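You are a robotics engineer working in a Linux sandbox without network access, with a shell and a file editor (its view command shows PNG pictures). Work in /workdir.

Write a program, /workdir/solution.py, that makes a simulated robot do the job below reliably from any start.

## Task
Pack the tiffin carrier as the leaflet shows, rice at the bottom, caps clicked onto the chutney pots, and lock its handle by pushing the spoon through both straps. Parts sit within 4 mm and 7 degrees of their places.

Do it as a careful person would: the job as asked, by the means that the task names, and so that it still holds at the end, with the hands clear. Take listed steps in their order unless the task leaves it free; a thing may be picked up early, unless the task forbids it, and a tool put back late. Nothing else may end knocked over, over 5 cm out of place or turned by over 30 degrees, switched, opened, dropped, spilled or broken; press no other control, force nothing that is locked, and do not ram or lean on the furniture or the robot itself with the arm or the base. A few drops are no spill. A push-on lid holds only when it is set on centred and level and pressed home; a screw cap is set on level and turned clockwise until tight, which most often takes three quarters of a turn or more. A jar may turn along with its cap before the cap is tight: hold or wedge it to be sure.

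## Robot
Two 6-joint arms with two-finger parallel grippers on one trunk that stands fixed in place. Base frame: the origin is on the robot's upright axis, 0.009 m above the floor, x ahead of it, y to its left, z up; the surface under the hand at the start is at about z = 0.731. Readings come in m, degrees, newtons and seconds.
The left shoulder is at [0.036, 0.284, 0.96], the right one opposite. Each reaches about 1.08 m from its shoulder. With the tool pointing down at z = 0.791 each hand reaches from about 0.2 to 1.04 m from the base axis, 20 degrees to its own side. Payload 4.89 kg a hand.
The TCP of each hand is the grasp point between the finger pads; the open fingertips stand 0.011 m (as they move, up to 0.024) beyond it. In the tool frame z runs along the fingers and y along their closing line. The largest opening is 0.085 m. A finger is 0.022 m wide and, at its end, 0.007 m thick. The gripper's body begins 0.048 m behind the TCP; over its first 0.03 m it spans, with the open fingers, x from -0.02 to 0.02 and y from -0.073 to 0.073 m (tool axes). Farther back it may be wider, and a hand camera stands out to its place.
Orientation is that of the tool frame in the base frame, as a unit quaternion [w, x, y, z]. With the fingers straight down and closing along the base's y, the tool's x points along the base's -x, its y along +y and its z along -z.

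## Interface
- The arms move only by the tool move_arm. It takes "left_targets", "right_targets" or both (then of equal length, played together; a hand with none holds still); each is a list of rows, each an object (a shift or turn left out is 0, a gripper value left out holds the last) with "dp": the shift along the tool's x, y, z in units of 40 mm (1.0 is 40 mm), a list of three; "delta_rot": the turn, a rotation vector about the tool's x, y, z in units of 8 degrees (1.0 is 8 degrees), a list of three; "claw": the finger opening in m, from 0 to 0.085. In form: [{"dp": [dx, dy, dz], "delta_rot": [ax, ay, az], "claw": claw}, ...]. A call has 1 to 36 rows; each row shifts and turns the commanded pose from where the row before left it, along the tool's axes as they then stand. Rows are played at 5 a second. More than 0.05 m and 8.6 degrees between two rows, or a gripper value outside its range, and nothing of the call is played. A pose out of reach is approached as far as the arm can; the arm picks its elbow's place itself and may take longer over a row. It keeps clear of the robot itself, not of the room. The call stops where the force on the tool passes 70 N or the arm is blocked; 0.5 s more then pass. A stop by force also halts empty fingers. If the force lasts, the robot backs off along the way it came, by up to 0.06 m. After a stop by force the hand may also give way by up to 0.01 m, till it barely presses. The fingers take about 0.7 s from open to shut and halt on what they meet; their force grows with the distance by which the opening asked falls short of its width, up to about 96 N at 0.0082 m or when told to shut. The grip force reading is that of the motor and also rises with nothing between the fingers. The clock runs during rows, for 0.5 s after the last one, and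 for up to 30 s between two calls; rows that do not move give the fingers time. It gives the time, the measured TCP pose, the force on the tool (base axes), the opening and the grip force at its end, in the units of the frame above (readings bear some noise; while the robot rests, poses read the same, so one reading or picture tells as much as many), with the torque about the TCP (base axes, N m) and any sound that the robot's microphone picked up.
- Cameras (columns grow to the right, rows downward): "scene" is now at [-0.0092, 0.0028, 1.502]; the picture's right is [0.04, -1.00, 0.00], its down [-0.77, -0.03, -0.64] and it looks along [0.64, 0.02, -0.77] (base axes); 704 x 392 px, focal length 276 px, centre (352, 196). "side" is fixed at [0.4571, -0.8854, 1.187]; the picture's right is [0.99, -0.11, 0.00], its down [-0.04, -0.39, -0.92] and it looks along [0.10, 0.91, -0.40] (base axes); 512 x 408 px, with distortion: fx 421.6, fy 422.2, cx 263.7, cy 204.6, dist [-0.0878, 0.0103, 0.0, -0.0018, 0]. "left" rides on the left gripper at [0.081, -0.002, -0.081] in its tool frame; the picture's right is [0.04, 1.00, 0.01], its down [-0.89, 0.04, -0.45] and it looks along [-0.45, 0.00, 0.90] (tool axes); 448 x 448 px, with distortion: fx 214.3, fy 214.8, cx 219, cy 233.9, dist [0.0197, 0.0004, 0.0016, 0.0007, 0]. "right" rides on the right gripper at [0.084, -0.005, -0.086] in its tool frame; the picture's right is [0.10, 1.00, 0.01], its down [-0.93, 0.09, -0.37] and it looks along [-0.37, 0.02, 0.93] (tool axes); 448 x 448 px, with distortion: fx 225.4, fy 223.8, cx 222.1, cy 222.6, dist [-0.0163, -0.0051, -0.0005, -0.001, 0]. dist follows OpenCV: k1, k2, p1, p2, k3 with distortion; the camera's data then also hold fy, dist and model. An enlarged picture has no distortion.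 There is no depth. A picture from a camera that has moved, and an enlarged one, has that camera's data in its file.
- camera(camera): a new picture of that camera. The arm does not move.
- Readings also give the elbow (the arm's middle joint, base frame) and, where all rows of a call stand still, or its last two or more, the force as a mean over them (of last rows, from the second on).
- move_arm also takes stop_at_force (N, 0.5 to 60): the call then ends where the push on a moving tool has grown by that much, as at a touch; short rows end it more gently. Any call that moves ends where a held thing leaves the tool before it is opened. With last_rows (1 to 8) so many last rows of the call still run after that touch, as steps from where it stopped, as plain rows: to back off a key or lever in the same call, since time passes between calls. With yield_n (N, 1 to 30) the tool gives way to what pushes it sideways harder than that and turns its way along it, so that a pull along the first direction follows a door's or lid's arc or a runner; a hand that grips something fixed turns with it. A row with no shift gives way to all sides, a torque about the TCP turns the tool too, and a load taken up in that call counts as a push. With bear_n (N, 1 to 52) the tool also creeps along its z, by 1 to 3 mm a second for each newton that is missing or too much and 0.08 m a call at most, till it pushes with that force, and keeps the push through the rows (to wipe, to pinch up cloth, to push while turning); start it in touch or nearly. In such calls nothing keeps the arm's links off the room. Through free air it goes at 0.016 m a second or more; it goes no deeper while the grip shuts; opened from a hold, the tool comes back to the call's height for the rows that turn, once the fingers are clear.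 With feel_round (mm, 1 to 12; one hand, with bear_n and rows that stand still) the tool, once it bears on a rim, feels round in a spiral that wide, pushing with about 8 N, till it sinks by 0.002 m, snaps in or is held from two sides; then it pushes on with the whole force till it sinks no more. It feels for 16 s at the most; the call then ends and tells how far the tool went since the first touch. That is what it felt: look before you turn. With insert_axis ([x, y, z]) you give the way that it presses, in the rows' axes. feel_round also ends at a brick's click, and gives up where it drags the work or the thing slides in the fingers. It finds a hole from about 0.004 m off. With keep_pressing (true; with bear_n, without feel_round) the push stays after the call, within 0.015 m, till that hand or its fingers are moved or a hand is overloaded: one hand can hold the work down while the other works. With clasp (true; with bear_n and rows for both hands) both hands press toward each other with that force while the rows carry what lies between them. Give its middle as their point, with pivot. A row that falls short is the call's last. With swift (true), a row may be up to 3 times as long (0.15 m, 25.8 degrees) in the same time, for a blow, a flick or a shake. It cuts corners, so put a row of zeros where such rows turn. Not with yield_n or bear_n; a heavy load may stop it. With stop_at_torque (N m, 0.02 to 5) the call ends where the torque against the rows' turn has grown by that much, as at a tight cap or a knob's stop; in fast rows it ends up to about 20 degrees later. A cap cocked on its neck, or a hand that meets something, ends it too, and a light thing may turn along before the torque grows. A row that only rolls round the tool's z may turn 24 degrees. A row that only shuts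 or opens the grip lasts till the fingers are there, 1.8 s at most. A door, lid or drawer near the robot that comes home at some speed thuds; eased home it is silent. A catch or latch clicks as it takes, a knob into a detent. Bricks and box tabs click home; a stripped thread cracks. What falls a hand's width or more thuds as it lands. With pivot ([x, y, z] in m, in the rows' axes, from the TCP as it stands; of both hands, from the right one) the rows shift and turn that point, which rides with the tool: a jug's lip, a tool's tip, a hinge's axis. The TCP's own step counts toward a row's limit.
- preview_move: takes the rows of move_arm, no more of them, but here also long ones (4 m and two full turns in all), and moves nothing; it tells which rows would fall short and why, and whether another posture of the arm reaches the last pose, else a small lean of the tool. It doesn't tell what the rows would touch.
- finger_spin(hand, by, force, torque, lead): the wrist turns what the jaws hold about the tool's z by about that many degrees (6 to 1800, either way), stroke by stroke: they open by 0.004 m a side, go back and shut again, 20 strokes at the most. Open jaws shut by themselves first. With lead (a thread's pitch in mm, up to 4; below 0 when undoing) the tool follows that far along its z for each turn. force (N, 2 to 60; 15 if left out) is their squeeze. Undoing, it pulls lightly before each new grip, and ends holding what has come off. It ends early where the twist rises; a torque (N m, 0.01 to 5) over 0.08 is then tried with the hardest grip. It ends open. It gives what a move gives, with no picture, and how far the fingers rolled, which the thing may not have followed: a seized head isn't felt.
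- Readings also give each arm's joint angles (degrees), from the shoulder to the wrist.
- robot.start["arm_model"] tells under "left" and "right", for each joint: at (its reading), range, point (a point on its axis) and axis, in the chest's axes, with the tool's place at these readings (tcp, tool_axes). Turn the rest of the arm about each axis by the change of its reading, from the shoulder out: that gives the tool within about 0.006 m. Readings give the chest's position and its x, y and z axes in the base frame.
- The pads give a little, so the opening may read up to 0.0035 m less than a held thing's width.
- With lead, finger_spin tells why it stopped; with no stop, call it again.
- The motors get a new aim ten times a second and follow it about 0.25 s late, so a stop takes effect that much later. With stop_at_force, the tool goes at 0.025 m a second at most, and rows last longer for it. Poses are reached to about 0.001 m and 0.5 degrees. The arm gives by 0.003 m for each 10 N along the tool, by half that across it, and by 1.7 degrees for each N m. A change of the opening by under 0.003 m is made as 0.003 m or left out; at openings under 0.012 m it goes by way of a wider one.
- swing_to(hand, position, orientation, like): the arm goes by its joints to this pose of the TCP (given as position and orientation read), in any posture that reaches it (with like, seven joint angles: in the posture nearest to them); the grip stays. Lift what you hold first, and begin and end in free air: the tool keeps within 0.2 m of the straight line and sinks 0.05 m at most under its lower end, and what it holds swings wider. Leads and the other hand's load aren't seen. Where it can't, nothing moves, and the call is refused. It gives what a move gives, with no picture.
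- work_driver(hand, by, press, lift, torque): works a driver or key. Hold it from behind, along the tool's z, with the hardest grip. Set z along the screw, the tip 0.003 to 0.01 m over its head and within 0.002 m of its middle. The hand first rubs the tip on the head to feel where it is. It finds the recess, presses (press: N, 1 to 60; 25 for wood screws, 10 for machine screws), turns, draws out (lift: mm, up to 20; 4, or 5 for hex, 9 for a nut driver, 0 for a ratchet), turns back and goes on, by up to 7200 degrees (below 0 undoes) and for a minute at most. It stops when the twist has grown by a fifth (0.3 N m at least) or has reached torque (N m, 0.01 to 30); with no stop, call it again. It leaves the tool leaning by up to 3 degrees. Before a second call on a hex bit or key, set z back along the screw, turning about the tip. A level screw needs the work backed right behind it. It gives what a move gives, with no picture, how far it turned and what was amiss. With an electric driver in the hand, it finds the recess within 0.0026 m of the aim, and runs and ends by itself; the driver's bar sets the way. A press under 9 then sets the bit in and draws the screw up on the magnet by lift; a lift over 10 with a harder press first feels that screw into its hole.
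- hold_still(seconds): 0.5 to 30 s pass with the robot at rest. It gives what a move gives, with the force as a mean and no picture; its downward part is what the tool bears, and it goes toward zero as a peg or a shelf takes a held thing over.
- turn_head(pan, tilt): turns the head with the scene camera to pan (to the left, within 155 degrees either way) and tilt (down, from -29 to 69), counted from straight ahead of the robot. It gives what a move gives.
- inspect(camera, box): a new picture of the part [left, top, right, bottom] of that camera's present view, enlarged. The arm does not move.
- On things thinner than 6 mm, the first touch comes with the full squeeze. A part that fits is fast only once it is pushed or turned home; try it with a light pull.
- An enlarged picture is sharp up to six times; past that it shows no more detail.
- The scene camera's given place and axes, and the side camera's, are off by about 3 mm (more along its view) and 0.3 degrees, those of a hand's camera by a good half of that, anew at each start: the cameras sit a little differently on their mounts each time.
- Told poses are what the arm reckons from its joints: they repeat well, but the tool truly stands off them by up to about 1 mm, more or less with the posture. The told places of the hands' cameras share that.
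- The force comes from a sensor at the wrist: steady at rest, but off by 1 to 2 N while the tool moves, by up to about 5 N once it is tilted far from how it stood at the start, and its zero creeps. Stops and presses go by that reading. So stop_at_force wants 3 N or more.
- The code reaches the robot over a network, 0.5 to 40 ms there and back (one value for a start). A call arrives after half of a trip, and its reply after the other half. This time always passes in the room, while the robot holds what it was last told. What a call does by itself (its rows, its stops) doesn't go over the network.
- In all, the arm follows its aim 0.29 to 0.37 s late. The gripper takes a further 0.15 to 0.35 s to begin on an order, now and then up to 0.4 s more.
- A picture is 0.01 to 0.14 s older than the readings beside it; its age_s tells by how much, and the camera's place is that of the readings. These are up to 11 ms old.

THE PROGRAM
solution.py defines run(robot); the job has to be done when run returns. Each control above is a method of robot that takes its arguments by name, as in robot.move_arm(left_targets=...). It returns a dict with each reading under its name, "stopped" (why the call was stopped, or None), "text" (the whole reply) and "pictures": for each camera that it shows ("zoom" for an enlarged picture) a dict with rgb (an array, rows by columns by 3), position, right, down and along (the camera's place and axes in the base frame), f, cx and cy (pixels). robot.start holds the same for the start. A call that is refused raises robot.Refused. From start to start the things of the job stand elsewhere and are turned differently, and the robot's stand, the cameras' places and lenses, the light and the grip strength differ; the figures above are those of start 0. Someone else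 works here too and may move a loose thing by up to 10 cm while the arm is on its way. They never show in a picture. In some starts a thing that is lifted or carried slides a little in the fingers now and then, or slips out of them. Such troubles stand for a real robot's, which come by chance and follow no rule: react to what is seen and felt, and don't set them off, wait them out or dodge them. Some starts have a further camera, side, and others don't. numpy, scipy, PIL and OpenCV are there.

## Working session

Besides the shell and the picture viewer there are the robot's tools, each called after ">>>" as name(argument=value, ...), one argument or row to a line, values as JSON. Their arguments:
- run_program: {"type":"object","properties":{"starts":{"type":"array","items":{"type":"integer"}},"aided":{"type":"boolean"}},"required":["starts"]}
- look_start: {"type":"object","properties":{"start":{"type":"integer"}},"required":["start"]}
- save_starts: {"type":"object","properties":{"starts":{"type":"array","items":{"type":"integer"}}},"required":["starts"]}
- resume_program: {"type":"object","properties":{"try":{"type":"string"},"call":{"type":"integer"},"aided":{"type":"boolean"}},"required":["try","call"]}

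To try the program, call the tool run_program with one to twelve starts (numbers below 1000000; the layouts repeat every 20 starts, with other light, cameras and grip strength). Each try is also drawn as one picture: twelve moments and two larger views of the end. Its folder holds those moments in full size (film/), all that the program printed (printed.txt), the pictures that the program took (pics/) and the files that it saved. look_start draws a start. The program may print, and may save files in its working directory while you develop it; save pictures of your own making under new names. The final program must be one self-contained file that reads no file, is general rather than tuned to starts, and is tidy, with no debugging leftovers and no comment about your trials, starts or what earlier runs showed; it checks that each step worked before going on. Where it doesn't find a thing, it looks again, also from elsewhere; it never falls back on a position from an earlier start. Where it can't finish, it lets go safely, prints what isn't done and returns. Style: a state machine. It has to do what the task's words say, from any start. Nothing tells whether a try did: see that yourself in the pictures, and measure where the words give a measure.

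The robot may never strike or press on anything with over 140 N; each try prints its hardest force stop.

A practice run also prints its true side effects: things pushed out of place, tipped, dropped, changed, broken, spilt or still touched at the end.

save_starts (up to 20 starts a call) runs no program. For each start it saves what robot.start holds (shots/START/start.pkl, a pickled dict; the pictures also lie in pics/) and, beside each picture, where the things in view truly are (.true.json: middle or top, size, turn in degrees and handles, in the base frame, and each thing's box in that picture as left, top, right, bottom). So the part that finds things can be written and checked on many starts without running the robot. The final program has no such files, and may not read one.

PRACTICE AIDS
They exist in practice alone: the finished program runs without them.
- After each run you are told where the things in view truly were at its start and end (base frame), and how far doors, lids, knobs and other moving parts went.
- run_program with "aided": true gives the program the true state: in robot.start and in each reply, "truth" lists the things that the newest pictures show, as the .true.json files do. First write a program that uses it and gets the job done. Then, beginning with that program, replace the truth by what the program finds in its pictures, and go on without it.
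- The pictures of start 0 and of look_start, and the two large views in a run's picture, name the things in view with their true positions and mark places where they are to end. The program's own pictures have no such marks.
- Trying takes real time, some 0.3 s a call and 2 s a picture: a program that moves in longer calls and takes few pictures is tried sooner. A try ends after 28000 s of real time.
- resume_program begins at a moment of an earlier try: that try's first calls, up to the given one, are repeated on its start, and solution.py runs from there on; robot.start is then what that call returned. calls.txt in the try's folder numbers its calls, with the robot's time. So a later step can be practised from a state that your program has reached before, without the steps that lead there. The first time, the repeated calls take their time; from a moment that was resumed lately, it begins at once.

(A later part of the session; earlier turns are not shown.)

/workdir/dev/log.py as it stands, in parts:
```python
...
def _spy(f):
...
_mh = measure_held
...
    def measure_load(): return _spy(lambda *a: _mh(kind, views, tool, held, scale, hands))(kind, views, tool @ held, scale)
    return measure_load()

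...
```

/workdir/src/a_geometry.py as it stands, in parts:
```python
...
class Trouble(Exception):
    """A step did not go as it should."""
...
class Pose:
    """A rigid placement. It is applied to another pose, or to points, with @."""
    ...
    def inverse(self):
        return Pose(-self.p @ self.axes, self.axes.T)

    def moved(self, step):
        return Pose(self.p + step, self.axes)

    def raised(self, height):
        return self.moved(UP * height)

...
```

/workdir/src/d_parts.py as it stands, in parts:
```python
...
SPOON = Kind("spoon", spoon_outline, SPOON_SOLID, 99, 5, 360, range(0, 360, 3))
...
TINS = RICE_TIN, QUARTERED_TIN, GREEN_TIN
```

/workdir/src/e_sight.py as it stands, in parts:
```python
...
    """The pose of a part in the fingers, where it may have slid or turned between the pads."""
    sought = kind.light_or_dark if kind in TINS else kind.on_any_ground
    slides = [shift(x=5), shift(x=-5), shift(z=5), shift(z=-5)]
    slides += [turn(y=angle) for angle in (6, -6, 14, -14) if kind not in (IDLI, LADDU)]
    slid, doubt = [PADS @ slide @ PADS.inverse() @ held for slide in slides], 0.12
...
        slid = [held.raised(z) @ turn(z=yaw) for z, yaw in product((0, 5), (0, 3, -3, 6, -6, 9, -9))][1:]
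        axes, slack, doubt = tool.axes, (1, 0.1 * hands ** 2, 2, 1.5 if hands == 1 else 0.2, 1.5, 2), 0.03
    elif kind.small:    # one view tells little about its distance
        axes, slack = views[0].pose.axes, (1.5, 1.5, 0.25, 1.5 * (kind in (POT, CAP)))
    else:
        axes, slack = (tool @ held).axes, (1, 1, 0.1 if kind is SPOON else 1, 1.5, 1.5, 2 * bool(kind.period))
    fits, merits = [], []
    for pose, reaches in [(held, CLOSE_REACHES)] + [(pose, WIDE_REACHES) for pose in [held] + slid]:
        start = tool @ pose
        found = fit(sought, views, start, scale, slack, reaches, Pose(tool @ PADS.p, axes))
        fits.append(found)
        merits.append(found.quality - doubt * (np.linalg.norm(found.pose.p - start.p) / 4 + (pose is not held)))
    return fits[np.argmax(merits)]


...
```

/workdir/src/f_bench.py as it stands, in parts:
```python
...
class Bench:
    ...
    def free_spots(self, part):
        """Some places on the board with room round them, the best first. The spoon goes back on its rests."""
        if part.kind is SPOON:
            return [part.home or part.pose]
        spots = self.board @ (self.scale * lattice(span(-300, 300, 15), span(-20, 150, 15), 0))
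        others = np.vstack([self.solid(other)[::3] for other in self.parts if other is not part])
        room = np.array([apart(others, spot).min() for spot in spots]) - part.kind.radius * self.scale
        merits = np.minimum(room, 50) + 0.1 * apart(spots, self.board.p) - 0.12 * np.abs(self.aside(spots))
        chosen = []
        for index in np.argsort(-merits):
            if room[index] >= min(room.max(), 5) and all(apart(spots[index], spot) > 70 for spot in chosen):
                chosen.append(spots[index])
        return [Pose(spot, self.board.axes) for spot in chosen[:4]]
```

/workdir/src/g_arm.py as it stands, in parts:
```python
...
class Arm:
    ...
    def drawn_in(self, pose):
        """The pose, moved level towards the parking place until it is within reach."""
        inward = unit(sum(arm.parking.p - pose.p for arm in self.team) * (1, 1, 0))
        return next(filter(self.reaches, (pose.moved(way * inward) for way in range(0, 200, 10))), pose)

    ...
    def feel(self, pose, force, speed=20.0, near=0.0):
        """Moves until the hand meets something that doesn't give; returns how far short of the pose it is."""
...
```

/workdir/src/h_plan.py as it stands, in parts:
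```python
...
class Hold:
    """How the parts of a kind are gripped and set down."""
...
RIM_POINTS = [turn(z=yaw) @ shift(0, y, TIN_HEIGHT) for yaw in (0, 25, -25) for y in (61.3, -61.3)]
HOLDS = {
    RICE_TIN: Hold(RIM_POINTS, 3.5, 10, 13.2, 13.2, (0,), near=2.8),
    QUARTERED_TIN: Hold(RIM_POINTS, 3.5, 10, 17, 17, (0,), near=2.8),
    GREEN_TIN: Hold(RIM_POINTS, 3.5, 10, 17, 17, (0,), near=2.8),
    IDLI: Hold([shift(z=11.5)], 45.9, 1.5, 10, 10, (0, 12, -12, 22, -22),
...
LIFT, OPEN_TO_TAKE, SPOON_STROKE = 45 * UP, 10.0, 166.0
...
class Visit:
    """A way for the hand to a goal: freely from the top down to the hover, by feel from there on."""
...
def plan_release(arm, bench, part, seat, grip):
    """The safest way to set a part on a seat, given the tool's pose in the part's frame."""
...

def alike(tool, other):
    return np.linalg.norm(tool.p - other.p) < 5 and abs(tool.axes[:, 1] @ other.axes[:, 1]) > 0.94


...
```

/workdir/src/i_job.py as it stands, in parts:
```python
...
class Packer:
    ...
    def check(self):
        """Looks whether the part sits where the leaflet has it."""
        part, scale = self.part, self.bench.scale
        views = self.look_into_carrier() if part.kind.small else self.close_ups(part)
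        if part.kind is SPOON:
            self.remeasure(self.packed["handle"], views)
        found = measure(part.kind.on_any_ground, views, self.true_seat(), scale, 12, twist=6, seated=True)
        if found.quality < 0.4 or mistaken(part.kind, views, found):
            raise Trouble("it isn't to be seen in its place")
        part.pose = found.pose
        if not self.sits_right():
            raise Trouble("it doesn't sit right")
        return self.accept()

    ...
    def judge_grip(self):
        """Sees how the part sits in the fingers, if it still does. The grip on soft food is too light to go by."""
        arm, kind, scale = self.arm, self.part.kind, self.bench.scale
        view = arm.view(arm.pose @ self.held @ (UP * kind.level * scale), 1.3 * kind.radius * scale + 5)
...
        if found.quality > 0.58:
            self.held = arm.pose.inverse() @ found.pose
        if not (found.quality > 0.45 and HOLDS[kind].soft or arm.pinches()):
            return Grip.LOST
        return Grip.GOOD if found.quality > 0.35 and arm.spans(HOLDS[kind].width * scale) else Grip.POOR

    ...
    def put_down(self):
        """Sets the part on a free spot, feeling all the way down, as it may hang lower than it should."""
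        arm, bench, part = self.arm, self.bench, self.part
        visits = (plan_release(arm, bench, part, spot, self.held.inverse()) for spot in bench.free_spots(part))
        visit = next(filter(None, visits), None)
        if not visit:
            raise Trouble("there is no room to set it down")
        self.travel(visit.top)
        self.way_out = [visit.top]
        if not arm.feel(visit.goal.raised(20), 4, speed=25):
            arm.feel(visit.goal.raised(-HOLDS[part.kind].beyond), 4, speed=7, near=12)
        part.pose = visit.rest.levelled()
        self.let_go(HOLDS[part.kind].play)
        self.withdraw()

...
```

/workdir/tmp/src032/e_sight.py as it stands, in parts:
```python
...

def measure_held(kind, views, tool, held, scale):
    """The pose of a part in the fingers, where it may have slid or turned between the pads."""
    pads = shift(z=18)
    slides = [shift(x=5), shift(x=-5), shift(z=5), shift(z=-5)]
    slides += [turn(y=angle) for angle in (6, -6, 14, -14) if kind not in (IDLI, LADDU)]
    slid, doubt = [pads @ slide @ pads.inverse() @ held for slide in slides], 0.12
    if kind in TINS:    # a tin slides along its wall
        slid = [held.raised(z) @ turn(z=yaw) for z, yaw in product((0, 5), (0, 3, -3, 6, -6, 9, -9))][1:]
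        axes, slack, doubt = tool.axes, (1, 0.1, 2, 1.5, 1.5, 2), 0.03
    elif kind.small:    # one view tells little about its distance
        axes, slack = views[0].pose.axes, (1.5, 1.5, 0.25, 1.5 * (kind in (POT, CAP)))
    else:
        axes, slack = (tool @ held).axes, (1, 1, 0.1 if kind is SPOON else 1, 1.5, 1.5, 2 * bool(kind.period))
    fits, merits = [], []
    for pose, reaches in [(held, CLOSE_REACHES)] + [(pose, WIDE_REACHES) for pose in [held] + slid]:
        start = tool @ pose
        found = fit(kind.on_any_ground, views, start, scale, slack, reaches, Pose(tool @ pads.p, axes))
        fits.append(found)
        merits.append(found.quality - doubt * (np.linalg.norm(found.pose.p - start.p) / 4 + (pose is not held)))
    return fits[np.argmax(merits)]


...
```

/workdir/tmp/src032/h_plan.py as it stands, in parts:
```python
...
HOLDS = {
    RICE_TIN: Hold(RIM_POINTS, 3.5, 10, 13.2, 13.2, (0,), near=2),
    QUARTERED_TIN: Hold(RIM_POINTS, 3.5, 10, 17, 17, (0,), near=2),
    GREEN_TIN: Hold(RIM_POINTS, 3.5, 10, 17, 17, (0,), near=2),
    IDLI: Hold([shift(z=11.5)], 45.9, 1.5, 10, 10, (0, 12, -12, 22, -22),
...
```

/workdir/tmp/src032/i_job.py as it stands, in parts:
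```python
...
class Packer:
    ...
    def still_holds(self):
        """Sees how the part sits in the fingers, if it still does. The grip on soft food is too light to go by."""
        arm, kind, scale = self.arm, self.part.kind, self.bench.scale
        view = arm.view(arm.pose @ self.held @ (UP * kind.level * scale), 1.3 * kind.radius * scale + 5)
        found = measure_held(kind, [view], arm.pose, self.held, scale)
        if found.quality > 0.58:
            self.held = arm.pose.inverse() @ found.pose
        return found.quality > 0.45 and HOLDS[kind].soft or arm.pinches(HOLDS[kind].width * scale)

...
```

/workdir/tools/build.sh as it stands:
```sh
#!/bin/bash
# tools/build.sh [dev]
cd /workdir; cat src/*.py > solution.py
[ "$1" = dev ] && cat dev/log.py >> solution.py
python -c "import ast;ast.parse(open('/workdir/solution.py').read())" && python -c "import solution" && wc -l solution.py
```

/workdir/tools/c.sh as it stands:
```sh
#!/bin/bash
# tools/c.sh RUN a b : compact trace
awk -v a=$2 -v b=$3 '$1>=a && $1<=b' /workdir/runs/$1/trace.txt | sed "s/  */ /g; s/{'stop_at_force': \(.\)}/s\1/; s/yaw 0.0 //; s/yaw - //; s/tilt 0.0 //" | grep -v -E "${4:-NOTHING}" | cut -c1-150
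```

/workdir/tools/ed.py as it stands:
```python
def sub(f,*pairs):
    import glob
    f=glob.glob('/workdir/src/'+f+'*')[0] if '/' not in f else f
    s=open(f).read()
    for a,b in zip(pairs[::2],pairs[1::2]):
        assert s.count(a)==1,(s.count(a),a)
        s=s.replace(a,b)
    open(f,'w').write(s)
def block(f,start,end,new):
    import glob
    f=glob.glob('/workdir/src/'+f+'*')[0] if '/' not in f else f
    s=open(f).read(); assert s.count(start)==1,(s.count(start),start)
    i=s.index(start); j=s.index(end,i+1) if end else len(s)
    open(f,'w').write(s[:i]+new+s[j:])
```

```bash
cd /workdir && cat tools/d.py tools/t.py tools/f.py tmp/z1.py; ls runs | tail -30; df -h . | tail -1
```

```text
import sys,pickle,glob,fnmatch,json,types
import numpy as np,cv2
np.set_printoptions(precision=2,suppress=True,linewidth=200)
for _f in sorted(glob.glob('/workdir/src/*.py')): exec(compile(open(_f).read(),_f,'exec'))
def data(run):
    return pickle.load(open(run+'/data.pkl','rb'))
def mkview(e,corr=Pose()):
    return View(e['pic'],corr,e['tool'] and Pose(*e['tool']),e['opening'])
def sheet(ims,cols,out='/workdir/tmp/a.png',k=1):
    if k!=1: ims=[cv2.resize(i,None,fx=k,fy=k,interpolation=cv2.INTER_AREA) for i in ims]
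    rows=[ims[i:i+cols] for i in range(0,len(ims),cols)]
    W=max(sum(i.shape[1] for i in r) for r in rows); Hh=sum(max(i.shape[0] for i in r) for r in rows)
    M=np.zeros((Hh,W,3),np.uint8); y=0
    for r in rows:
        x=0
        for i in r: M[y:y+i.shape[0],x:x+i.shape[1]]=i if i.ndim==3 else i[...,None]; x+=i.shape[1]
        y+=max(i.shape[0] for i in r)
    cv2.imwrite(out,M[...,::-1])
def label(im,t):
    im=np.ascontiguousarray(im).copy(); cv2.putText(im,str(t),(3,16),0,0.55,(255,255,0),1); return im
def kind_of(name):
    for k,K in (('rice','RICE_TIN'),('quartered','QUARTERED_TIN'),('green','GREEN_TIN'),('frame','FRAME'),('idli','IDLI'),('chutney','POT'),('cap','CAP'),('laddu','LADDU'),('lid','LID'),('handle','HANDLE'),('spoon','SPOON')):
        if k in name: return globals()[K]
def tpose(t): return turn(z=t.get('yaw',0)).moved(1000*np.array(t['centre'])-(0,0,500*t['size'][2]))
def draw(v,kind,pose,scale,k=1,col=(0,255,0),im=None):
    im=cv2.resize(v.rgb,None,fx=k,fy=k,interpolation=cv2.INTER_CUBIC) if im is None else im
    o=kind.seen(pose,scale,v.pose.p); vis=v.shows(o.points)
    for u,s in zip((v.pixels(o.points)+.5)*k-.5,vis):
        if abs(u).max()<5000: cv2.circle(im,(int(round(u[0])),int(round(u[1]))),1,col if s else (255,0,0),-1)
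    return im
RUNS=sorted(glob.glob('/workdir/runs/01[67]_*'),key=lambda r:r[-1])
def things_of(D):
    out={}
    for e in D:
        for t in e['truth'] or []:
            if t['size'][0]<.25: out[t['name'],tuple(np.round(t['centre'],2))]=t
    return list(out.values())
CAL=pickle.load(open('/workdir/tmp/cal.pkl','rb'))
def cview(r,e): return mkview(e,Pose(*CAL[r[-1],e['cam']][:2]) if e['cam']!='scene' else Pose())
CAL0=pickle.load(open('/workdir/tmp/cal0.pkl','rb'))
def old(run):
    return {e['tag']:e for e in pickle.load(open('/workdir/runs/%s_start0/log.pkl'%run,'rb'))}
def oview(e):
    c=CAL0.get(e['cam'],np.zeros(6)); corr=turn(*np.degrees(c[3:6])).moved(1000*c[:3])
    return View(e['pic'],corr,otool(e) if e['cam']==e['hand'] else None,min(85,1000*e['w']))
def otool(e): return Pose(1000*e['p'],e['R'])

def runlog(r):
    r=glob.glob('/workdir/runs/'+r+'*')[0]
    return pickle.load(open(r+'/log.pkl','rb'))
def lview(LOG,info):
    i,corr,tool,opening=info
    p=dict(LOG[i][2]['pictures']['zoom']); p['rgb']=cv2.imdecode(p['rgb'],1)[...,::-1].copy()
    return View(p,Pose(*corr),tool and Pose(*tool),opening)
KINDS={k.name:k for k in list(globals().values()) if isinstance(k,Kind)}
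def fviews(L,n):
    f=L[1][n]; return KINDS[f['kind']],[lview(L[0],i) for i in f['views']],Pose(*f['guess']),Pose(*f['pose']),f['scale']
def truth_near(F,kind,p):
    ts=[t for t in F['truth'] or [] if kind_of(t['name']) is kind and t['size'][0]<.26]
    return min(ts,key=lambda t:np.linalg.norm(1000*np.array(t['centre'])-p.p),default=None)
def supportfn(kind,v,pose,s,reach=1.2):
    o=kind.seen(pose,s,v.pose.p); o=o[v.shows(o.points)]
    a,e,st=nearest_edges(v,o,kind.tint,reach); ok=st>2
    n=a@pose.axes; n*=np.sign(np.sum(n*(pose.inverse()@o.points-UP*kind.level*s),1))[:,None]
    return np.degrees(np.arcsin(n[ok,2])),(e*np.sum(n*(a@pose.axes),1))[ok]/s
def binned(x,y,edges):
    x,y=np.concatenate(x),np.concatenate(y)
    return ' '.join('%d:%.2f'%((a+b)/2,np.median(y[(x>=a)&(x<b)])) for a,b in zip(edges,edges[1:]) if ((x>=a)&(x<b)).sum()>8)
import io,zlib
def snap(run,call=None,L=None):
    S=(L or runlog(run))[2]
    if call is None: return sorted(S)
    class U(pickle.Unpickler):
        def persistent_load(self, i):
            return {"kind": lambda: KINDS[i[1]], "robot": lambda: None, "class": lambda: globals()[i[1]], "rgb": lambda: np.zeros(i[1], np.uint8)}[i[0]]()
    return U(io.BytesIO(zlib.decompress(S[max(c for c in S if c<=call)]))).load()[0]
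def upgrade(P):
    for a in getattr(P,"arms",()):
        if not hasattr(a,'helpers'): a.helpers={}; a.wrist=-UP*a.hand_length
        if not hasattr(a,'margin'): a.margin=0.
    return P
_snap=snap
def snap(*a,**k): return upgrade(_snap(*a,**k))
def desc(g_): return "%s yaw %.0f pitch %.0f roll %.0f" % (g_.p.round(),(g_ @ turn(y=180)).yaw, np.degrees(np.arcsin(g_.axes[2, 0])), np.degrees(np.arcsin(g_.axes[2, 1])))
# python tools/t.py RUN [a b] : compact trace;  without range: troubles with context
import sys,glob,re
for r in sorted(glob.glob('/workdir/runs/'+sys.argv[1]+('*' if '_' not in sys.argv[1] else ''))):
    T=[re.sub(r' +',' ',l).replace("{'stop_at_force': 4}",'feel').replace('[ ','[').replace(' ]',']').replace(' yaw - ',' ').strip()[:230] for l in open(r+'/trace.txt')]
    print('==',r[14:])
    if len(sys.argv)>3:
        for l in T:
            if not l.split()[0].isdigit() or int(sys.argv[2])<=int(l.split()[0])<=int(sys.argv[3]): print(l)
    else:
        n=int(sys.argv[2]) if len(sys.argv)>2 else 2
        keep=set()
        for i,l in enumerate(T):
            if 'TROUBLE' in l or 'Traceback' in l or 'REFUSED' in l:
                keep|=set(range(i-n,i+1)); keep.add(max(j for j in range(i) if re.match(r'\d+ [A-Z]{3}',T[j])))
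        for i in sorted(keep): print(T[i])
# python tools/f.py RUN n n n ...   overlay of fits -> tmp/a.png
import sys; sys.path.insert(0,'/workdir/tools')
from d import *
L=runlog(sys.argv[1]); ims=[]; k=1; cols=3
for a in sys.argv[2:]:
    if a[0]=='k': k=float(a[1:]); continue
    if a[0]=='c': cols=int(a[1:]); continue
    if '_' in a: L=runlog(a); continue
    if a[0]=='p':
        p=list(L[0][int(a[1:])][2]['pictures'].values())[0]; ims.append(label(cv2.resize(cv2.imdecode(p['rgb'],1)[...,::-1],None,fx=k,fy=k,interpolation=cv2.INTER_CUBIC),a)); continue
    kind,vs,g,p,s=fviews(L,int(a))
    for v in vs: ims.append(label(draw(v,kind,p,s,k),'#%s %s q%.2f'%(a,L[1][int(a)]['who'],L[1][int(a)]['quality'])))
sheet(ims,cols)
import sys; sys.path.insert(0,'/workdir/tools')
from d import *
def crops(run,name,first,last,n,half):
    L=runlog(run); out=[]
    for i in range(first,min(last,len(L[0]))):
        q=L[0][i][2]
        if 'zoom' not in q.get('pictures',{}): continue
        for t in q.get('truth') or []:
            if name in t['name'] and t['size'][0]<.26:
                v=lview(L[0],(i,((0,0,0),np.eye(3)),None,None)); c=1000*np.array(t['centre']); u=v.pixels(c); ps=v.pixel_size(c)
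                if v.shows(c[None])[0]: out.append((ps+np.abs(u-224).max()/300,i,v,u,ps,t))
    out.sort(key=lambda x:x[0]); ims=[]
    for _,i,v,u,ps,t in out[:n]:
        k=200/(half/ps); M=np.array([[k,0,200-k*u[0]],[0,k,200-k*u[1]]])
        ims.append(label(cv2.warpAffine(v.rgb,M,(400,400),flags=cv2.INTER_CUBIC),'%s %d t%s'%(name,i,t['tilt']))); print(run,i,{k:t[k] for k in ('centre','size','tilt','yaw')})
    return ims
if __name__=='__main__':
  sheet(crops('034_start68','lid',556,999,3,90)+crops('032_start42','handle',76,999,2,100)+crops('032_start62','spoon',607,999,1,110),3)
032_start62
032_start63
032_start64
032_start69
033_start27
033_start29
033_start42
033_start46
034_start60
034_start61
034_start65
034_start66
034_start67
034_start68
034_start80
034_start82
034_start83
034_start84
034_start86
034_start89
035_start100
035_start101
035_start102
035_start103
035_start104
035_start105
035_start106
035_start107
035_start108
035_start109
/dev/vda        252G  8.5G   73G  11% /
```

```bash
cd /workdir && python - <<'E'
import sys; sys.path.insert(0,'tools')
from ed import *
sub('e_','''def measure_held(kind, views, tool, held, scale):
    """The pose of a part in the fingers, where it may have slid or turned between the pads."""''',
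'''def measure_held(kind, views, tool, held, scale, hands):
    """The pose of a part in the fingers, where it may have slid or turned between the pads."""''',
'''    if kind in TINS:    # a tin slides along its wall
''','''    if kind in TINS:    # a tin slides along its wall, and sags only if one hand holds it
''',
'''(1, 0.1, 2, 1.5, 1.5, 2), 0.03''','''(1, 0.1 * hands ** 2, 2, 1.5 if hands == 1 else 0.2, 1.5, 2), 0.03''')
sub('i_','''found = measure_held(kind, [view], arm.pose, self.held, scale)''','''found = measure_held(kind, [view], arm.pose, self.held, scale, len(arm.team))''')
sub('h_','13.2, 13.2, (0,), near=2)','13.2, 13.2, (0,), near=2.8)','''QUARTERED_TIN: Hold(RIM_POINTS, 3.5, 10, 17, 17, (0,), near=2)''','''QUARTERED_TIN: Hold(RIM_POINTS, 3.5, 10, 17, 17, (0,), near=2.8)''','''GREEN_TIN: Hold(RIM_POINTS, 3.5, 10, 17, 17, (0,), near=2)''','''GREEN_TIN: Hold(RIM_POINTS, 3.5, 10, 17, 17, (0,), near=2.8)''')
sub('dev/log.py','''def measure_held(kind, views, tool, held, scale):
    def measure_load(): return _spy(lambda *a: _mh(kind, views, tool, held, scale))''','''def measure_held(kind, views, tool, held, scale, hands):
    def measure_load(): return _spy(lambda *a: _mh(kind, views, tool, held, scale, hands))''')
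E
tools/c.sh 035_start109 100 200 "^ *[0-9]+ +[lr] +\[" | head -80
```

```text
 102 #12 remeasure rice tin q 0.80 [803.2 -39.6 755.2] d [0.8 1. 0.1] yaw 84.5 | err [ 0.2 -0.6 0.2] yaw -0.5 tilt* 0
 102 #13 remeasure rice tin q 0.80 [803.2 -39.6 755.3] d [-0.2 -0. 0.1] yaw 84.5 | err [ 0.2 -0.6 0.3] yaw -0.5 tilt* 0
 102 #14 check rice tin q 0.80 [803.2 -39.6 755.2] d [0.8 1. 0.1] yaw 84.5 | err [ 0.2 -0.6 0.2] yaw -0.5 tilt* 0
 102 LOOK quartered tin left
 107 #15 remeasure quartered tin q 0.64 [ 609.5 -234. 750.6] d [-0.1 -0.2 0.3] yaw -17.2 | err [-0.5 0. -0.4] yaw -0.2 tilt* 0
 107 #16 look quartered tin q 0.64 [ 609.5 -234. 750.6] d [ 0.5 0.8 -1. ] yaw -17.2 | err [-0.5 0. -0.4] yaw -0.2 tilt* 0
 107 #17 remeasure idli q 0.91 [ 577.4 -340.2 752.1] d [0.1 0.3 0.5] | err [-0.6 -0.2 1.6] tilt* 0
 107 #18 look idli q 0.91 [ 577.4 -340.2 752.1] d [-0.9 2.3 0.5] | err [-0.6 -0.2 1.6] tilt* 0
 107 PLAN quartered tin 
 107 cost 0.15 [ 590.1 -296.6 807.1] yaw -17 pitch -0.0 roll 0.0 way [ 0. 0. 45.] cpu 0.4
 107 TAKE quartered tin right
 110 #19 take quartered tin q 0.76 [ 609.9 -234.2 750.2] d [ 0.4 -0.2 -0.4] yaw -17.5 | err [-0.1 -0.2 -0.8] yaw -0.5 tilt* 0
 112 r s4 [ 590.5 -296.9 806.7] F [-0.1, -0.1, 0.0] w 14.0 g 0.1 
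 113 r claw 0.0 [ 589.6 -297.1 806.7] F [-0.5, -0.3, 0.0] w 3.9 g 47.5 
 114 r s9 [ 590. -296.9 851.9] F [0.1, 0.1, -2.7] w 3.9 g 47.9 
 115 #20 measure_load quartered tin q 0.68 [ 609.2 -234.2 795.3] d [-0.3 0.4 0.2] yaw -17.0 tilt 0.5 | err [ 0.3 -0.3 -0.7] yaw -0.0 tilt* 1
 116 AIM quartered tin 
 121 #21 measure_load quartered tin q 0.78 [790. -99.7 966.4] d [-0.2 -0.3 -0.3] yaw -95.7 tilt 0.3 | err [ 0. -0.6 -0.6] yaw -0.7 tilt* 1
 121 #22 remeasure rice tin q 0.59 [802.8 -40. 753.6] d [-0.5 -0.4 -1.7] yaw 84.5 | err [-0.2 -1. -1.4] yaw -0.5 tilt* 0
 121 #23 remeasure straps q 0.00 [802.4 -40.6 751.6] d [0. 0. 0.] yaw 84.1 
 121 cost 0.06 [737.6 -33.5 856.2] yaw -95 pitch -0.2 roll -0.1 way [ -0.4 -0.6 144.6] cpu 0.3
 121 PLACE quartered tin 
 125 #24 measure_load quartered tin q 0.78 [802.5 -40.3 943.6] d [-0.3 0.2 -0.7] yaw -95.9 tilt 0.7 | err [-0.4 -0.6 -1.4] yaw -0.9 tilt* 1
 129 r s4 [737.9 -34.2 856.4] F [0.4, 0.3, -1.1] w 3.9 g 47.2 TOUCH 
 130 r claw 13.7 [738. -34.1 856.5] F [0.4, 0.2, 0.4] w 14.0 g 0.1 
 132 CHECK quartered tin 
 136 #25 remeasure quartered tin q 0.71 [803.4 -40.6 799.4] d [ 0.6 -0.6 -0.1] yaw 84.5 | err [-0.6 -0.6 -1.6] yaw -0.5 tilt* 0
 136 #26 remeasure quartered tin q 0.71 [803.4 -40.6 799.3] d [-0.9 0.4 2.2] yaw 84.5 | err [-0.6 -0.6 -1.7] yaw -0.5 tilt* 0
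 136 #27 check quartered tin q 0.71 [803.4 -40.6 799.4] d [ 0.6 -0.6 -0.1] yaw 84.5 | err [-0.6 -0.6 -1.6] yaw -0.5 tilt* 0
 136 LOOK green tin right
 141 #28 remeasure green tin q 0.82 [830.6 159.3 751.9] d [-0.2 0.2 0.2] yaw 7.4 | err [-0.4 -0.7 0.9] yaw -0.6 tilt* 0
 141 #29 look green tin q 0.82 [830.6 159.3 751.9] d [2.7 0.2 0.2] yaw 7.4 | err [-0.4 -0.7 0.9] yaw -0.6 tilt* 0
 141 #30 remeasure idli q 0.91 [798.7 280.7 752.2] d [-0.3 0.9 -1.5] | err [ 0.7 -0.3 1.7] tilt* 0
 141 #31 look idli q 0.91 [798.7 280.7 752.2] d [1.4 0.1 0.5] | err [ 0.7 -0.3 1.7] tilt* 0
 141 PLAN green tin 
 141 cost 0.20 [795.5 214.6 808.3] yaw -148 pitch -0.0 roll 0.0 way [ 0. 0. 45.] cpu 0.2
 141 TAKE green tin left
 144 #32 take green tin q 0.90 [830.2 159.4 751.9] d [-0.4 0.1 0.1] yaw 7.2 | err [-0.8 -0.6 0.9] yaw -0.8 tilt* 0
 146 l s4 [795.3 214.8 808.1] F [-0.5, 0.2, -0.2] w 14.0 g 0.0 
 147 l claw 0.0 [795.3 214.9 808.1] F [-0.7, 0.7, 0.4] w 2.8 g 46.2 
 148 l s9 [795.2 214.3 853. ] F [-0.1, -0.2, -4.2] w 2.8 g 45.9 
 149 #33 measure_load green tin q 0.34 [829.2 158.4 796.4] d [-0.7 -0.5 -0.3] yaw 6.5 tilt 0.1 | err [-0.8 -0.6 1.4] yaw -0.5 tilt* 1
 149 !! TROUBLE it has shifted in the fingers
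 149 RECOVER green tin 
 150 #34 measure_load green tin q 0.35 [829.3 158.4 796.4] d [-0.6 -0.5 -0.2] yaw 6.5 tilt 0.1 | err [-0.8 -0.6 1.4] yaw -0.5 tilt* 1
 151 SET_ASIDE green tin 
 154 l s4 [632.5 286.5 827.8] F [0.0, 0.2, -2.6] w 2.8 g 46.5 
 155 l s4 [632.4 286.1 808.4] F [-0.4, 0.2, -1.7] w 2.8 g 46.4 TOUCH 
 156 l claw 13.7 [632.4 286.1 808.5] F [-0.4, 0.1, 0.0] w 14.0 g 0.0 
 157 !! TROUBLE it was set aside for a better grip
 157 RECOVER green tin 
 157 LOOK green tin left
 161 #35 remeasure green tin q 0.81 [669.1 231.5 752. ] d [-0.2 0.7 0.4] yaw 8.3 | err [ 0.1 -0.5 1. ] yaw 0.3 tilt* 0
 161 #36 look green tin q 0.81 [669.1 231.5 752. ] d [-0.2 -0.3 0.4] yaw 8.3 | err [ 0.1 -0.5 1. ] yaw 0.3 tilt* 0
 161 PLAN green tin 
 161 cost 0.34 [659.6 296.4 808.4] yaw 8 pitch -0.0 roll 0.0 way [ 0. 0. 45.] cpu 0.2
 161 TAKE green tin left
 166 l claw 13.7 [ 659.7 296. 1022.6] F [-0.6, -0.6, -0.7] w 14.0 g 0.1 
 166 r claw 13.7 [ 673.2 165.7 1023.5] F [-1.7, 0.8, -1.1] w 14.0 g 0.1 
 168 #37 take green tin q 0.87 [669.2 231. 751.8] d [ 0.1 -0.5 -0.2] yaw 8.5 | err [ 0.2 -1. 0.8] yaw 0.5 tilt* 0
 170 l s4 [659.6 296.1 808.9] F [-0.4, -0.1, -0.1] w 14.0 g 0.1 
 170 r s4 [673.5 165.8 810.2] F [-1.5, 0.8, -0.7] w 14.0 g 0.1 
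 171 l claw 0.0 [660.2 296.4 809.2] F [2.5, 0.3, 0.7] w 3.9 g 47.9 
 171 r claw 0.0 [673. 165.6 810.2] F [-3.5, -0.4, -0.8] w 3.9 g 47.8 
 172 l s9 [660.2 297.3 853.9] F [1.6, 0.3, -0.1] w 3.9 g 47.9 
 172 r s9 [672.6 166.1 854.6] F [-3.4, 0.4, -5.4] w 3.9 g 47.3 
 173 #38 measure_load green tin q 0.76 [669.7 232.4 796.6] d [1. 0.2 0. ] yaw 8.1 tilt 0.2 | err [0.6 0.4 0.6] yaw 1.1 tilt* 0
 174 AIM green tin 
 179 #39 measure_load green tin q 0.83 [ 877.6 -1.5 1002.4] d [0.3 0. 0.8] yaw 83.6 tilt 15.6 | err [-0.4 0.5 1.5] yaw 1.6 tilt* 15
 179 #40 remeasure quartered tin q 0.57 [802.8 -40.4 801.9] d [-0.6 0.2 2.5] yaw 85.3 | err [-0.2 -0.4 0.9] yaw 0.3 tilt* 0
 179 #41 remeasure straps q 0.45 [802.5 -40.9 751.6] d [ 0.1 -0.3 0. ] yaw 84.0 
 179 cost 0.10 [737.6 -35.8 905.4] yaw 86 pitch 0.2 roll 0.7 way [-0.3 -0.1 96.3] cpu 0.4
 179 PLACE green tin 
 183 #42 measure_load green tin q 0.84 [802.5 -40. 944.6] d [ 0.1 -0.1 0.4] yaw 85.3 tilt 0.2 | err [0.5 0. 1.6] yaw 0.3 tilt* 1
 185 l s4 [737.4 -35.6 951.3] F [1.0, 3.9, 2.6] w 3.9 g 47.7 
 185 r s4 [867.9 -51.3 951.3] F [-2.7, -4.7, -4.7] w 3.9 g 47.6 
 186 l s4 [737.5 -35. 905. ] F [0.2, 1.9, 1.4] w 3.9 g 47.2 TOUCH 
 186 r s4 [867.7 -51.7 905.7] F [-1.6, -3.3, -3.4] w 3.9 g 47.8 TOUCH 
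 187 l claw 13.7 [737.5 -36.3 904.8] F [-0.1, -0.2, -0.7] w 14.0 g 0.1 
 187 r claw 13.7 [867.1 -50.6 905.7] F [-0.9, -1.6, 0.7] w 14.0 g 0.1 
```

```bash
cd /workdir && tools/c.sh 035_start104 610 670 | head -70; echo; tools/c.sh 035_start103 660 790 | head -80
```

```text
 610 #148 remeasure spoon q 0.87 [505.1 26. 763.5] d [ 0.3 -0.7 0.6] yaw -90.7 | err [-0.9 -0. -0.5] yaw 0.3 tilt* 0
 610 #149 look spoon q 0.87 [505.1 26. 763.5] d [0.3 0.3 0.6] yaw -90.7 | err [-0.9 -0. -0.5] yaw 0.3 tilt* 0
 610 #150 remeasure idli q 0.24 [585.1 -85.1 761.4] d [-1.1 1.6 1.2] | err [ 76.1 -437.1 8.4] tilt* 0
 610 #151 look idli q 0.24 [585.1 -85.1 761.4] d [-1.9 5.7 7.1] | err [ 76.1 -437.1 8.4] tilt* 0
 610 PLAN spoon 
 610 cost 0.21 [504. -65.3 780. ] yaw -91 pitch 52.0 roll 0.0 way [ 0. 0. 45.] cpu 0.1
 610 TAKE spoon right
 613 #152 take spoon q 0.92 [505.4 25.3 764.3] d [ 0.3 -0.7 0.8] yaw -90.6 | err [-0.6 -0.7 0.3] yaw 0.4 tilt* 0
 615 r s4 [504.5 -65.4 780.3] F [-0.4, 0.4, 0.1] w 39.2 g 0.0 
 616 r claw 30.8 [504.4 -65.4 780.3] F [-0.5, 0.1, -0.1] w 31.2 g 0.0 
 617 r claw 0.5 [504.4 -65.4 780.4] F [-0.3, 0.3, 0.3] w 28.0 g 79.7 
 618 r s5 [504.1 -64.9 824.6] F [0.8, 0.0, -0.4] w 28.0 g 79.3 
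 619 #153 measure_load spoon q 0.81 [505.4 25.8 808.4] d [-0. 0. 0.] yaw -90.6 tilt 0.1 | err [ 0.4 -1.2 1.4] yaw 0.4 tilt* 0
 621 r [ 504.7 -65.1 1031.9] F [0.5, 0.4, -0.2] w 0.0 g 63.1 
 622 FELL spoon from [ -0.7 -90.4 267.6] to [([3.0, 214.0, 1.0], 1)]
 622 !! TROUBLE it slipped
 622 RECOVER spoon 
 623 #154 measure_load spoon q 0.23 [ 505.2 25.5 1014.7] d [-1. -0.2 -1.1] yaw -90.0 tilt 0.8 | err [ 21.2 -3.5 262.7] yaw 3.0 tilt* 1
 624 r [ 504.7 -65.1 1031.9] F [0.2, 0.1, -0.3] w 0.0 g 63.2 
 625 r claw 39.5 [ 504.7 -65.1 1031.9] F [0.6, 0.2, -0.3] w 40.0 g 0.0 
 626 LOOK spoon right
 630 #155 remeasure spoon q 0.79 [483.3 29.1 751.3] d [ 0.3 -0. 0.9] yaw -92.8 | err [-0.7 0.1 -0.7] yaw 0.2 tilt* 1
 630 #156 look spoon q 0.87 [483.3 29.3 751.9] d [-22.9 3.6 -2.5] yaw -92.7 tilt 1.0 | err [-0.7 0.3 -0.1] yaw 0.3 tilt* 1
 630 PLAN spoon 
 630 cost 1.51 [479. -61.5 778.9] yaw -93 pitch 51.0 roll -0.0 way [ 0. 0. 45.] cpu 0.1
 630 TAKE spoon right
 633 #157 take spoon q 0.93 [483.6 28.5 752.4] d [ 0.4 -0.8 0.5] yaw -92.6 tilt 1.0 | err [-0.4 -0.4 0.4] yaw 0.4 tilt* 1
 635 r s4 [479.4 -62.9 779.6] F [0.7, 0.4, 0.2] w 40.0 g 0.1 
 636 r claw 30.6 [479.4 -62.9 779.5] F [0.8, 0.1, 0.4] w 30.8 g 0.1 
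 637 r claw 0.3 [479.4 -62.9 779.5] F [0.6, 0.4, 0.2] w 29.2 g 79.8 
 638 r s5 [478.7 -62. 824.1] F [0.6, 0.2, -0.9] w 0.0 g 63.9 stopped in row 10 (right hand): the held thing left the tool; the commanded pose is now t
 638 !! TROUBLE it slipped
 638 RECOVER spoon 
 639 #158 measure_load spoon q 0.17 [482.6 29.4 797.1] d [-0.8 0.1 0.2] yaw -92.4 tilt 0.9 | err [-1.4 -4.5 41.1] yaw -32.4 tilt* 11
 640 r [478.8 -62. 824.1] F [0.6, 0.4, -0.8] w 0.0 g 63.5 
 641 r claw 39.5 [478.8 -62. 824.1] F [0.5, 0.1, -0.9] w 40.0 g 0.0 
 643 LOOK spoon right
 649 #159 remeasure spoon q 0.07 [468.2 36.8 798.5] d [-0. -0.1 -0.2] yaw -93.0 | err [-12.8 -3.2 47.5] yaw -53.0 tilt* 2
 649 #160 look spoon q 0.07 [468.2 36.8 798.5] d [-15.5 7.4 44.1] yaw -93.0 | err [-12.8 -3.2 47.5] yaw -53.0 tilt* 2
 649 !! TROUBLE it isn't where it was last seen
 649 RECOVER spoon 
 649 SEARCH spoon 
 656 parts 8
 656 LOOK spoon right
 660 #161 remeasure spoon q 0.61 [481.6 39.4 750.8] d [0. 0.7 0.3] yaw -40.4 | err [ 0.6 -0.6 -0.2] yaw -0.4 tilt* 2
 660 #162 look spoon q 0.88 [480.7 39.8 750.5] d [ 5.8 2. -3.8] yaw -40.1 tilt 1.9 | err [-0.3 -0.2 -0.5] yaw -0.1 tilt* 2
 660 PLAN spoon 
 660 !! TROUBLE no hand can get at it
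 660 cost 1.51 [479. -61.5 778.9] yaw -93 pitch 51.0 roll -0.0 way [ 0. 0. 45.] cpu 0.2
 660 RECOVER spoon 
 660 LOOK spoon right
 664 #163 remeasure spoon q 0.60 [481.7 39. 750.1] d [-0.1 -0.3 1.2] yaw -39.8 | err [ 0.7 -1. -0.9] yaw 0.2 tilt* 2
 664 #164 look spoon q 0.88 [480.9 39.7 750.3] d [ 0.2 -0. -0.2] yaw -40.1 tilt 1.8 | err [-0.1 -0.2 -0.7] yaw -0.1 tilt* 2
 664 PLAN spoon 
 664 !! TROUBLE no hand can get at it
 664 cost 1.51 [479. -61.5 778.9] yaw -93 pitch 51.0 roll -0.0 way [ 0. 0. 45.] cpu 0.2
 664 RECOVER spoon 
 664 GAVE UP spoon
 664 FINISH spoon 

 661 #180 take lid q 0.87 [ 673.6 -174.6 751.5] d [-0.6 -0.3 0.5] yaw -0.0 | err [-0.4 -0.6 1.5] tilt* 0
 663 r s4 [ 673.5 -174.4 784.7] F [-0.3, 0.3, -0.6] w 58.0 g 0.0 
 664 r claw 49.3 [ 673.5 -174.4 784.7] F [-0.8, -0.1, -0.4] w 49.1 g 0.0 
 665 r claw 42.0 [ 673.5 -174.5 784.8] F [-1.4, -0.5, 0.7] w 47.6 g 40.7 
 666 r s5 [ 673.9 -174.6 829. ] F [-0.5, -0.5, -2.9] w 47.6 g 40.6 
 667 #181 measure_load lid q 0.85 [ 673.9 -174.8 795.7] d [-0. -0.3 0. ] yaw 0.3 tilt 0.1 | err [-0.1 -0.8 1.7] tilt* 0
 668 r [ 673.8 -174.6 978.8] F [-0.5, -0.1, -1.3] w 52.8 g 0.0 ['heard: thud']
 669 r [ 673.8 -174.6 978.8] F [-0.5, 0.0, -1.3] w 42.0 g 0.0 
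 670 FELL lid from [ 0.2 -0. 227.3] to [([-207.0, -13.0, 7.0], 0)]
 670 !! TROUBLE it slipped
 670 RECOVER lid 
 671 #182 measure_load lid q 0.17 [ 674. -174.2 945.5] d [0.1 0.5 0.1] yaw 0.3 tilt 0.6 | err [ -2. -0.3 195.5] tilt* 0
 672 r [ 673.8 -174.6 978.8] F [-0.7, -0.1, -1.3] w 42.0 g 0.1 
 673 r [ 673.8 -174.6 978.8] F [-0.5, -0.2, -1.2] w 42.0 g 0.0 
 674 r [ 673.8 -174.6 978.8] F [-0.5, 0.0, -1.0] w 42.0 g 0.0 
 675 r claw 58.0 [ 673.8 -174.6 978.8] F [-0.6, -0.2, -1.2] w 58.0 g 0.0 
 676 LOOK lid right
 680 #183 remeasure lid q 0.77 [ 676.5 -174. 751.6] d [ 0.1 -0.2 0.9] yaw 0.3 | err [0.5 0. 1.6] tilt* 0
 680 #184 look lid q 0.77 [ 676.5 -174. 751.6] d [ 2.6 0.8 -0.6] yaw 0.3 | err [0.5 0. 1.6] tilt* 0
 680 #185 remeasure idli q 0.90 [ 659.6 -299.7 751.4] d [-0.1 0.4 0.1] | err [0.6 0.3 1.4] tilt* 0
 680 #186 look idli q 0.90 [ 659.6 -299.7 751.4] d [-0.1 0.3 0.9] | err [0.6 0.3 1.4] tilt* 0
 680 PLAN lid 
 680 cost 0.17 [ 676.5 -174. 784.5] yaw 30 pitch -0.0 roll 0.0 way [ 0. 0. 45.] cpu 0.1
 680 TAKE lid right
 683 #187 take lid q 0.88 [ 676.1 -174.7 751.4] d [-0.4 -0.8 -0.2] yaw 0.3 | err [ 0.1 -0.7 1.4] tilt* 0
 685 r s4 [ 675.9 -174.7 784.7] F [-0.4, -0.2, -1.0] w 58.0 g 0.1 
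 686 r claw 49.1 [ 675.9 -174.7 784.7] F [-0.6, -0.1, -1.2] w 48.8 g 0.0 
 687 r claw 41.8 [ 675.9 -174.7 784.8] F [-0.1, -0.2, -1.1] w 48.0 g 43.6 
 688 r s5 [ 676. -173.8 829.8] F [-0.3, -0.5, -3.0] w 48.0 g 44.1 
 689 #188 measure_load lid q 0.93 [ 676.9 -173.9 796.4] d [ 0.8 -0.2 -0. ] yaw 0.4 tilt 0.5 | err [ 0.9 -0.9 1.4] tilt* 0
 690 AIM lid 
 691 r [651.1 102.1 995.3] F [-0.4, -0.8, -0.7] w 41.6 g 0.1 stopped in row 11 (right hand): the held thing left the tool; the commanded pose is now t
 691 !! TROUBLE it slipped
 691 cost 0.09 [641.4 32.8 918.6] yaw 52 pitch -0.5 roll -0.1 way [ 0.8 -2.3 49.9] cpu 0.0
 691 RECOVER lid 
 692 #189 measure_load lid q 0.15 [652. 102.7 961.9] d [-0. 0.5 0. ] yaw 20.9 tilt 0.2 | err [10.1 68.7 75.9] tilt* 4
 693 r [650.9 102.6 995.3] F [-0.6, -0.3, -1.2] w 42.0 g 0.0 
 694 r [650.9 102.6 995.2] F [-0.6, -0.4, -1.3] w 42.0 g 0.1 
 695 r [650.9 102.6 995.2] F [-0.4, -0.2, -1.1] w 42.0 g 0.1 
 696 r claw 58.0 [650.9 102.6 995.2] F [-0.5, -0.5, -1.3] w 58.0 g 0.3 
 696 LOOK lid right
 702 #190 remeasure lid q 0.11 [631.9 94.2 686.5] d [-0.7 -0.8 0.4] yaw 20.9 | err [ -10.1 60.2 -199.5] tilt* 4
 702 #191 look lid q 0.11 [631.9 94.2 686.5] d [-19.9 -8.6 -65.7] yaw 20.9 | err [ -10.1 60.2 -199.5] tilt* 4
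 702 #192 remeasure laddu q 0.12 [562.1 114.5 784.6] d [ 0.3 0.1 -0.3] | err [ 2.1 3.5 34.6] tilt* 0
 702 #193 look laddu q 0.12 [562.1 114.5 784.6] d [ 1.4 2.8 34.4] | err [ 2.1 3.5 34.6] tilt* 0
 702 !! TROUBLE it isn't where it was last seen
 702 RECOVER lid 
 702 SEARCH lid 
 741 !! TROUBLE it is nowhere to be seen
 741 parts 9
 741 RECOVER lid 
 741 SEARCH lid 
 780 !! TROUBLE it is nowhere to be seen
 780 parts 9
 780 RECOVER lid 
 780 GAVE UP lid
 780 LOOK handle right
 784 #194 remeasure spoon q 0.81 [462.4 11.6 761.3] d [-0.4 2.2 -1. ] yaw -87.2 | err [ 0.4 -0.4 1.3] yaw -0.2 tilt* 0
 784 #195 look spoon q 0.81 [462.4 11.6 761.3] d [-6.2 -1. 9.2] yaw -87.2 | err [ 0.4 -0.4 1.3] yaw -0.2 tilt* 0
 784 #196 remeasure handle q 0.73 [508.7 5.1 751.6] d [-0.2 0. 1.5] yaw 90.7 | err [0.7 0.1 1.6] yaw -0.3 tilt* 0
 784 #197 look handle q 0.73 [508.7 5.1 751.6] d [ 0.3 -0.5 -0.6] yaw 90.7 | err [0.7 0.1 1.6] yaw -0.3 tilt* 0
 784 #198 remeasure laddu q 0.91 [561.2 111.1 750.1] d [ 0.8 0.5 -1.7] | err [1.2 0.1 0.1] tilt* 0
 784 #199 look laddu q 0.91 [561.2 111.1 750.1] d [ 0.5 -0.6 -0.1] | err [1.2 0.1 0.1] tilt* 0
 784 #200 remeasure laddu q 0.93 [397. 33.4 738.9] d [-0.2 0.1 -0.8] | err [-0. -0.6 -0.1] tilt* 0
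 784 #201 look laddu q 0.93 [397. 33.4 738.9] d [ 6. -0.2 -13.3] | err [-0. -0.6 -0.1] tilt* 0
 784 PLAN handle 
 784 cost 0.17 [508.9 -15.8 811.1] yaw -89 pitch 45.0 roll 0.0 way [ 0. 0. 45.] cpu 0.1
 784 TAKE handle right
 787 #202 take handle q 0.90 [508.1 4.9 751.3] d [-0.6 -0.2 -0.3] yaw 90.7 | err [ 0.1 -0.1 1.3] yaw -0.3 tilt* 0
 789 r s4 [507.5 -15.9 811.1] F [-1.4, 1.5, -1.1] w 26.8 g 0.1 
 790 r claw 18.3 [507.4 -15.9 811.1] F [-1.4, 1.1, -0.8] w 18.9 g 0.1 
```

```bash
cd /workdir && cat tools/slips.py && for r in 027 028 032 034; do python tools/slips.py $r; done 2>&1 | cut -c1-200; ls runs/035_start104; grep -il "spil" runs/035_*/*.txt
```

```text
# python tools/slips.py RUNGLOB : losses of the load (time since closing, height, way) ; and landing shorts per kind
import sys,collections; sys.path.insert(0,'/workdir/tools')
from d import *
np.set_printoptions(precision=0)
for r in sorted(glob.glob('/workdir/runs/'+sys.argv[1]+'*')):
    try: L=pickle.load(open(r+'/log.pkl','rb')); L[1][0]['who']
    except Exception: continue
    takes={F['views'][0][0]:F['kind'] for F in L[1] if F['who']=='take'}; kind=None; t0=None
    for i,(n,kw,q) in enumerate(L[0]):
        kind=takes.get(i,kind)
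        if n!='move_arm' or 'refused' in q: continue
        h='left' if 'left_targets' in kw else 'right'; row=kw[h+'_targets'][0]; p=1000*np.array(q[h+'_position'])
        if 'dp' not in row: t0,p0,b=q['time_s'],p,'bear_n' in kw
        elif 'left the tool' in str(q['stopped']) and not b: print(r[14:],i,kind,'%.1fs'%(q['time_s']-t0),p-p0,q['text'].partition('heard:')[2][:12].strip())
027_start2 67 rice tin 2.6s [-0. -0. 45.] 
027_start2 119 quartered tin 4.4s [  0.   0. 138.] 
027_start9 319 pot 4.7s [  0.   1. 203.] thud
stoppe
028_start26 630 spoon 1.5s [-0.  0. 24.] 
028_start29 401 cap 8.2s [-20. 342. 223.] thud
stoppe
028_start43 343 pot 4.8s [ -0.   0. 191.] thud
stoppe
028_start43 615 spoon 2.5s [ 0. -0. 45.] 
028_start43 805 spoon 5.3s [ -0.  -1. 226.] thud
stoppe
032_start41 365 pot 1.1s [-0. -0. 15.] 
032_start41 405 pot 1.3s [ 0. -0. 18.] 
032_start62 605 spoon 4.4s [ -0.  -0. 156.] 
034_start60 365 pot 8.0s [  87. -310.  209.] thud
stoppe
034_start60 613 handle 1.9s [-0. -0. 35.] 
034_start68 551 lid 6.8s [ -5. 170. 207.] thud
stoppe
calls.txt
film
film.png
log.pkl
pics
printed.txt
solution.py
trace.txt
```

```bash
cd /workdir && python - <<'E'
import sys; sys.path.insert(0,'tools')
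from ed import *
sub('i_','found.quality > 0.35 and arm.spans','found.quality > 0.3 and arm.spans',
'''        visits = (plan_release(arm, bench, part, spot, self.held.inverse()) for spot in bench.free_spots(part))
        visit = next(filter(None, visits), None)
        if not visit:
            raise Trouble("there is no room to set it down")
''','''        visit = plan_put_down(arm, bench, part, self.held)
''')
sub('h_','''def alike(tool, other):''','''def plan_put_down(arm, bench, part, held):
    """The way to a free spot. If none is clear, the hand stays turned as it is and has to go by feel."""
    spots = bench.free_spots(part)
    for spot in spots:
        if visit := plan_release(arm, bench, part, spot, held.inverse()):
            return visit
    goal = arm.drawn_in(arm.goal.moved(spots[0].p - (arm.goal @ held).p))
    return Visit(0, goal, LIFT, goal @ held, arm.drawn_in(goal.raised(arm.goal.p[2] - goal.p[2])))


def alike(tool, other):''')
sub('f_','''        if part.kind is SPOON:
            return [part.home or part.pose]
''','','''        return [Pose(spot, self.board.axes) for spot in chosen[:4]]''',
'''        rests = [part.home or part.pose] if part.kind is SPOON else []
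        return rests + [Pose(spot, self.board.axes) for spot in chosen[:4]]''')
E
tools/build.sh
```

```text
1854 solution.py
```

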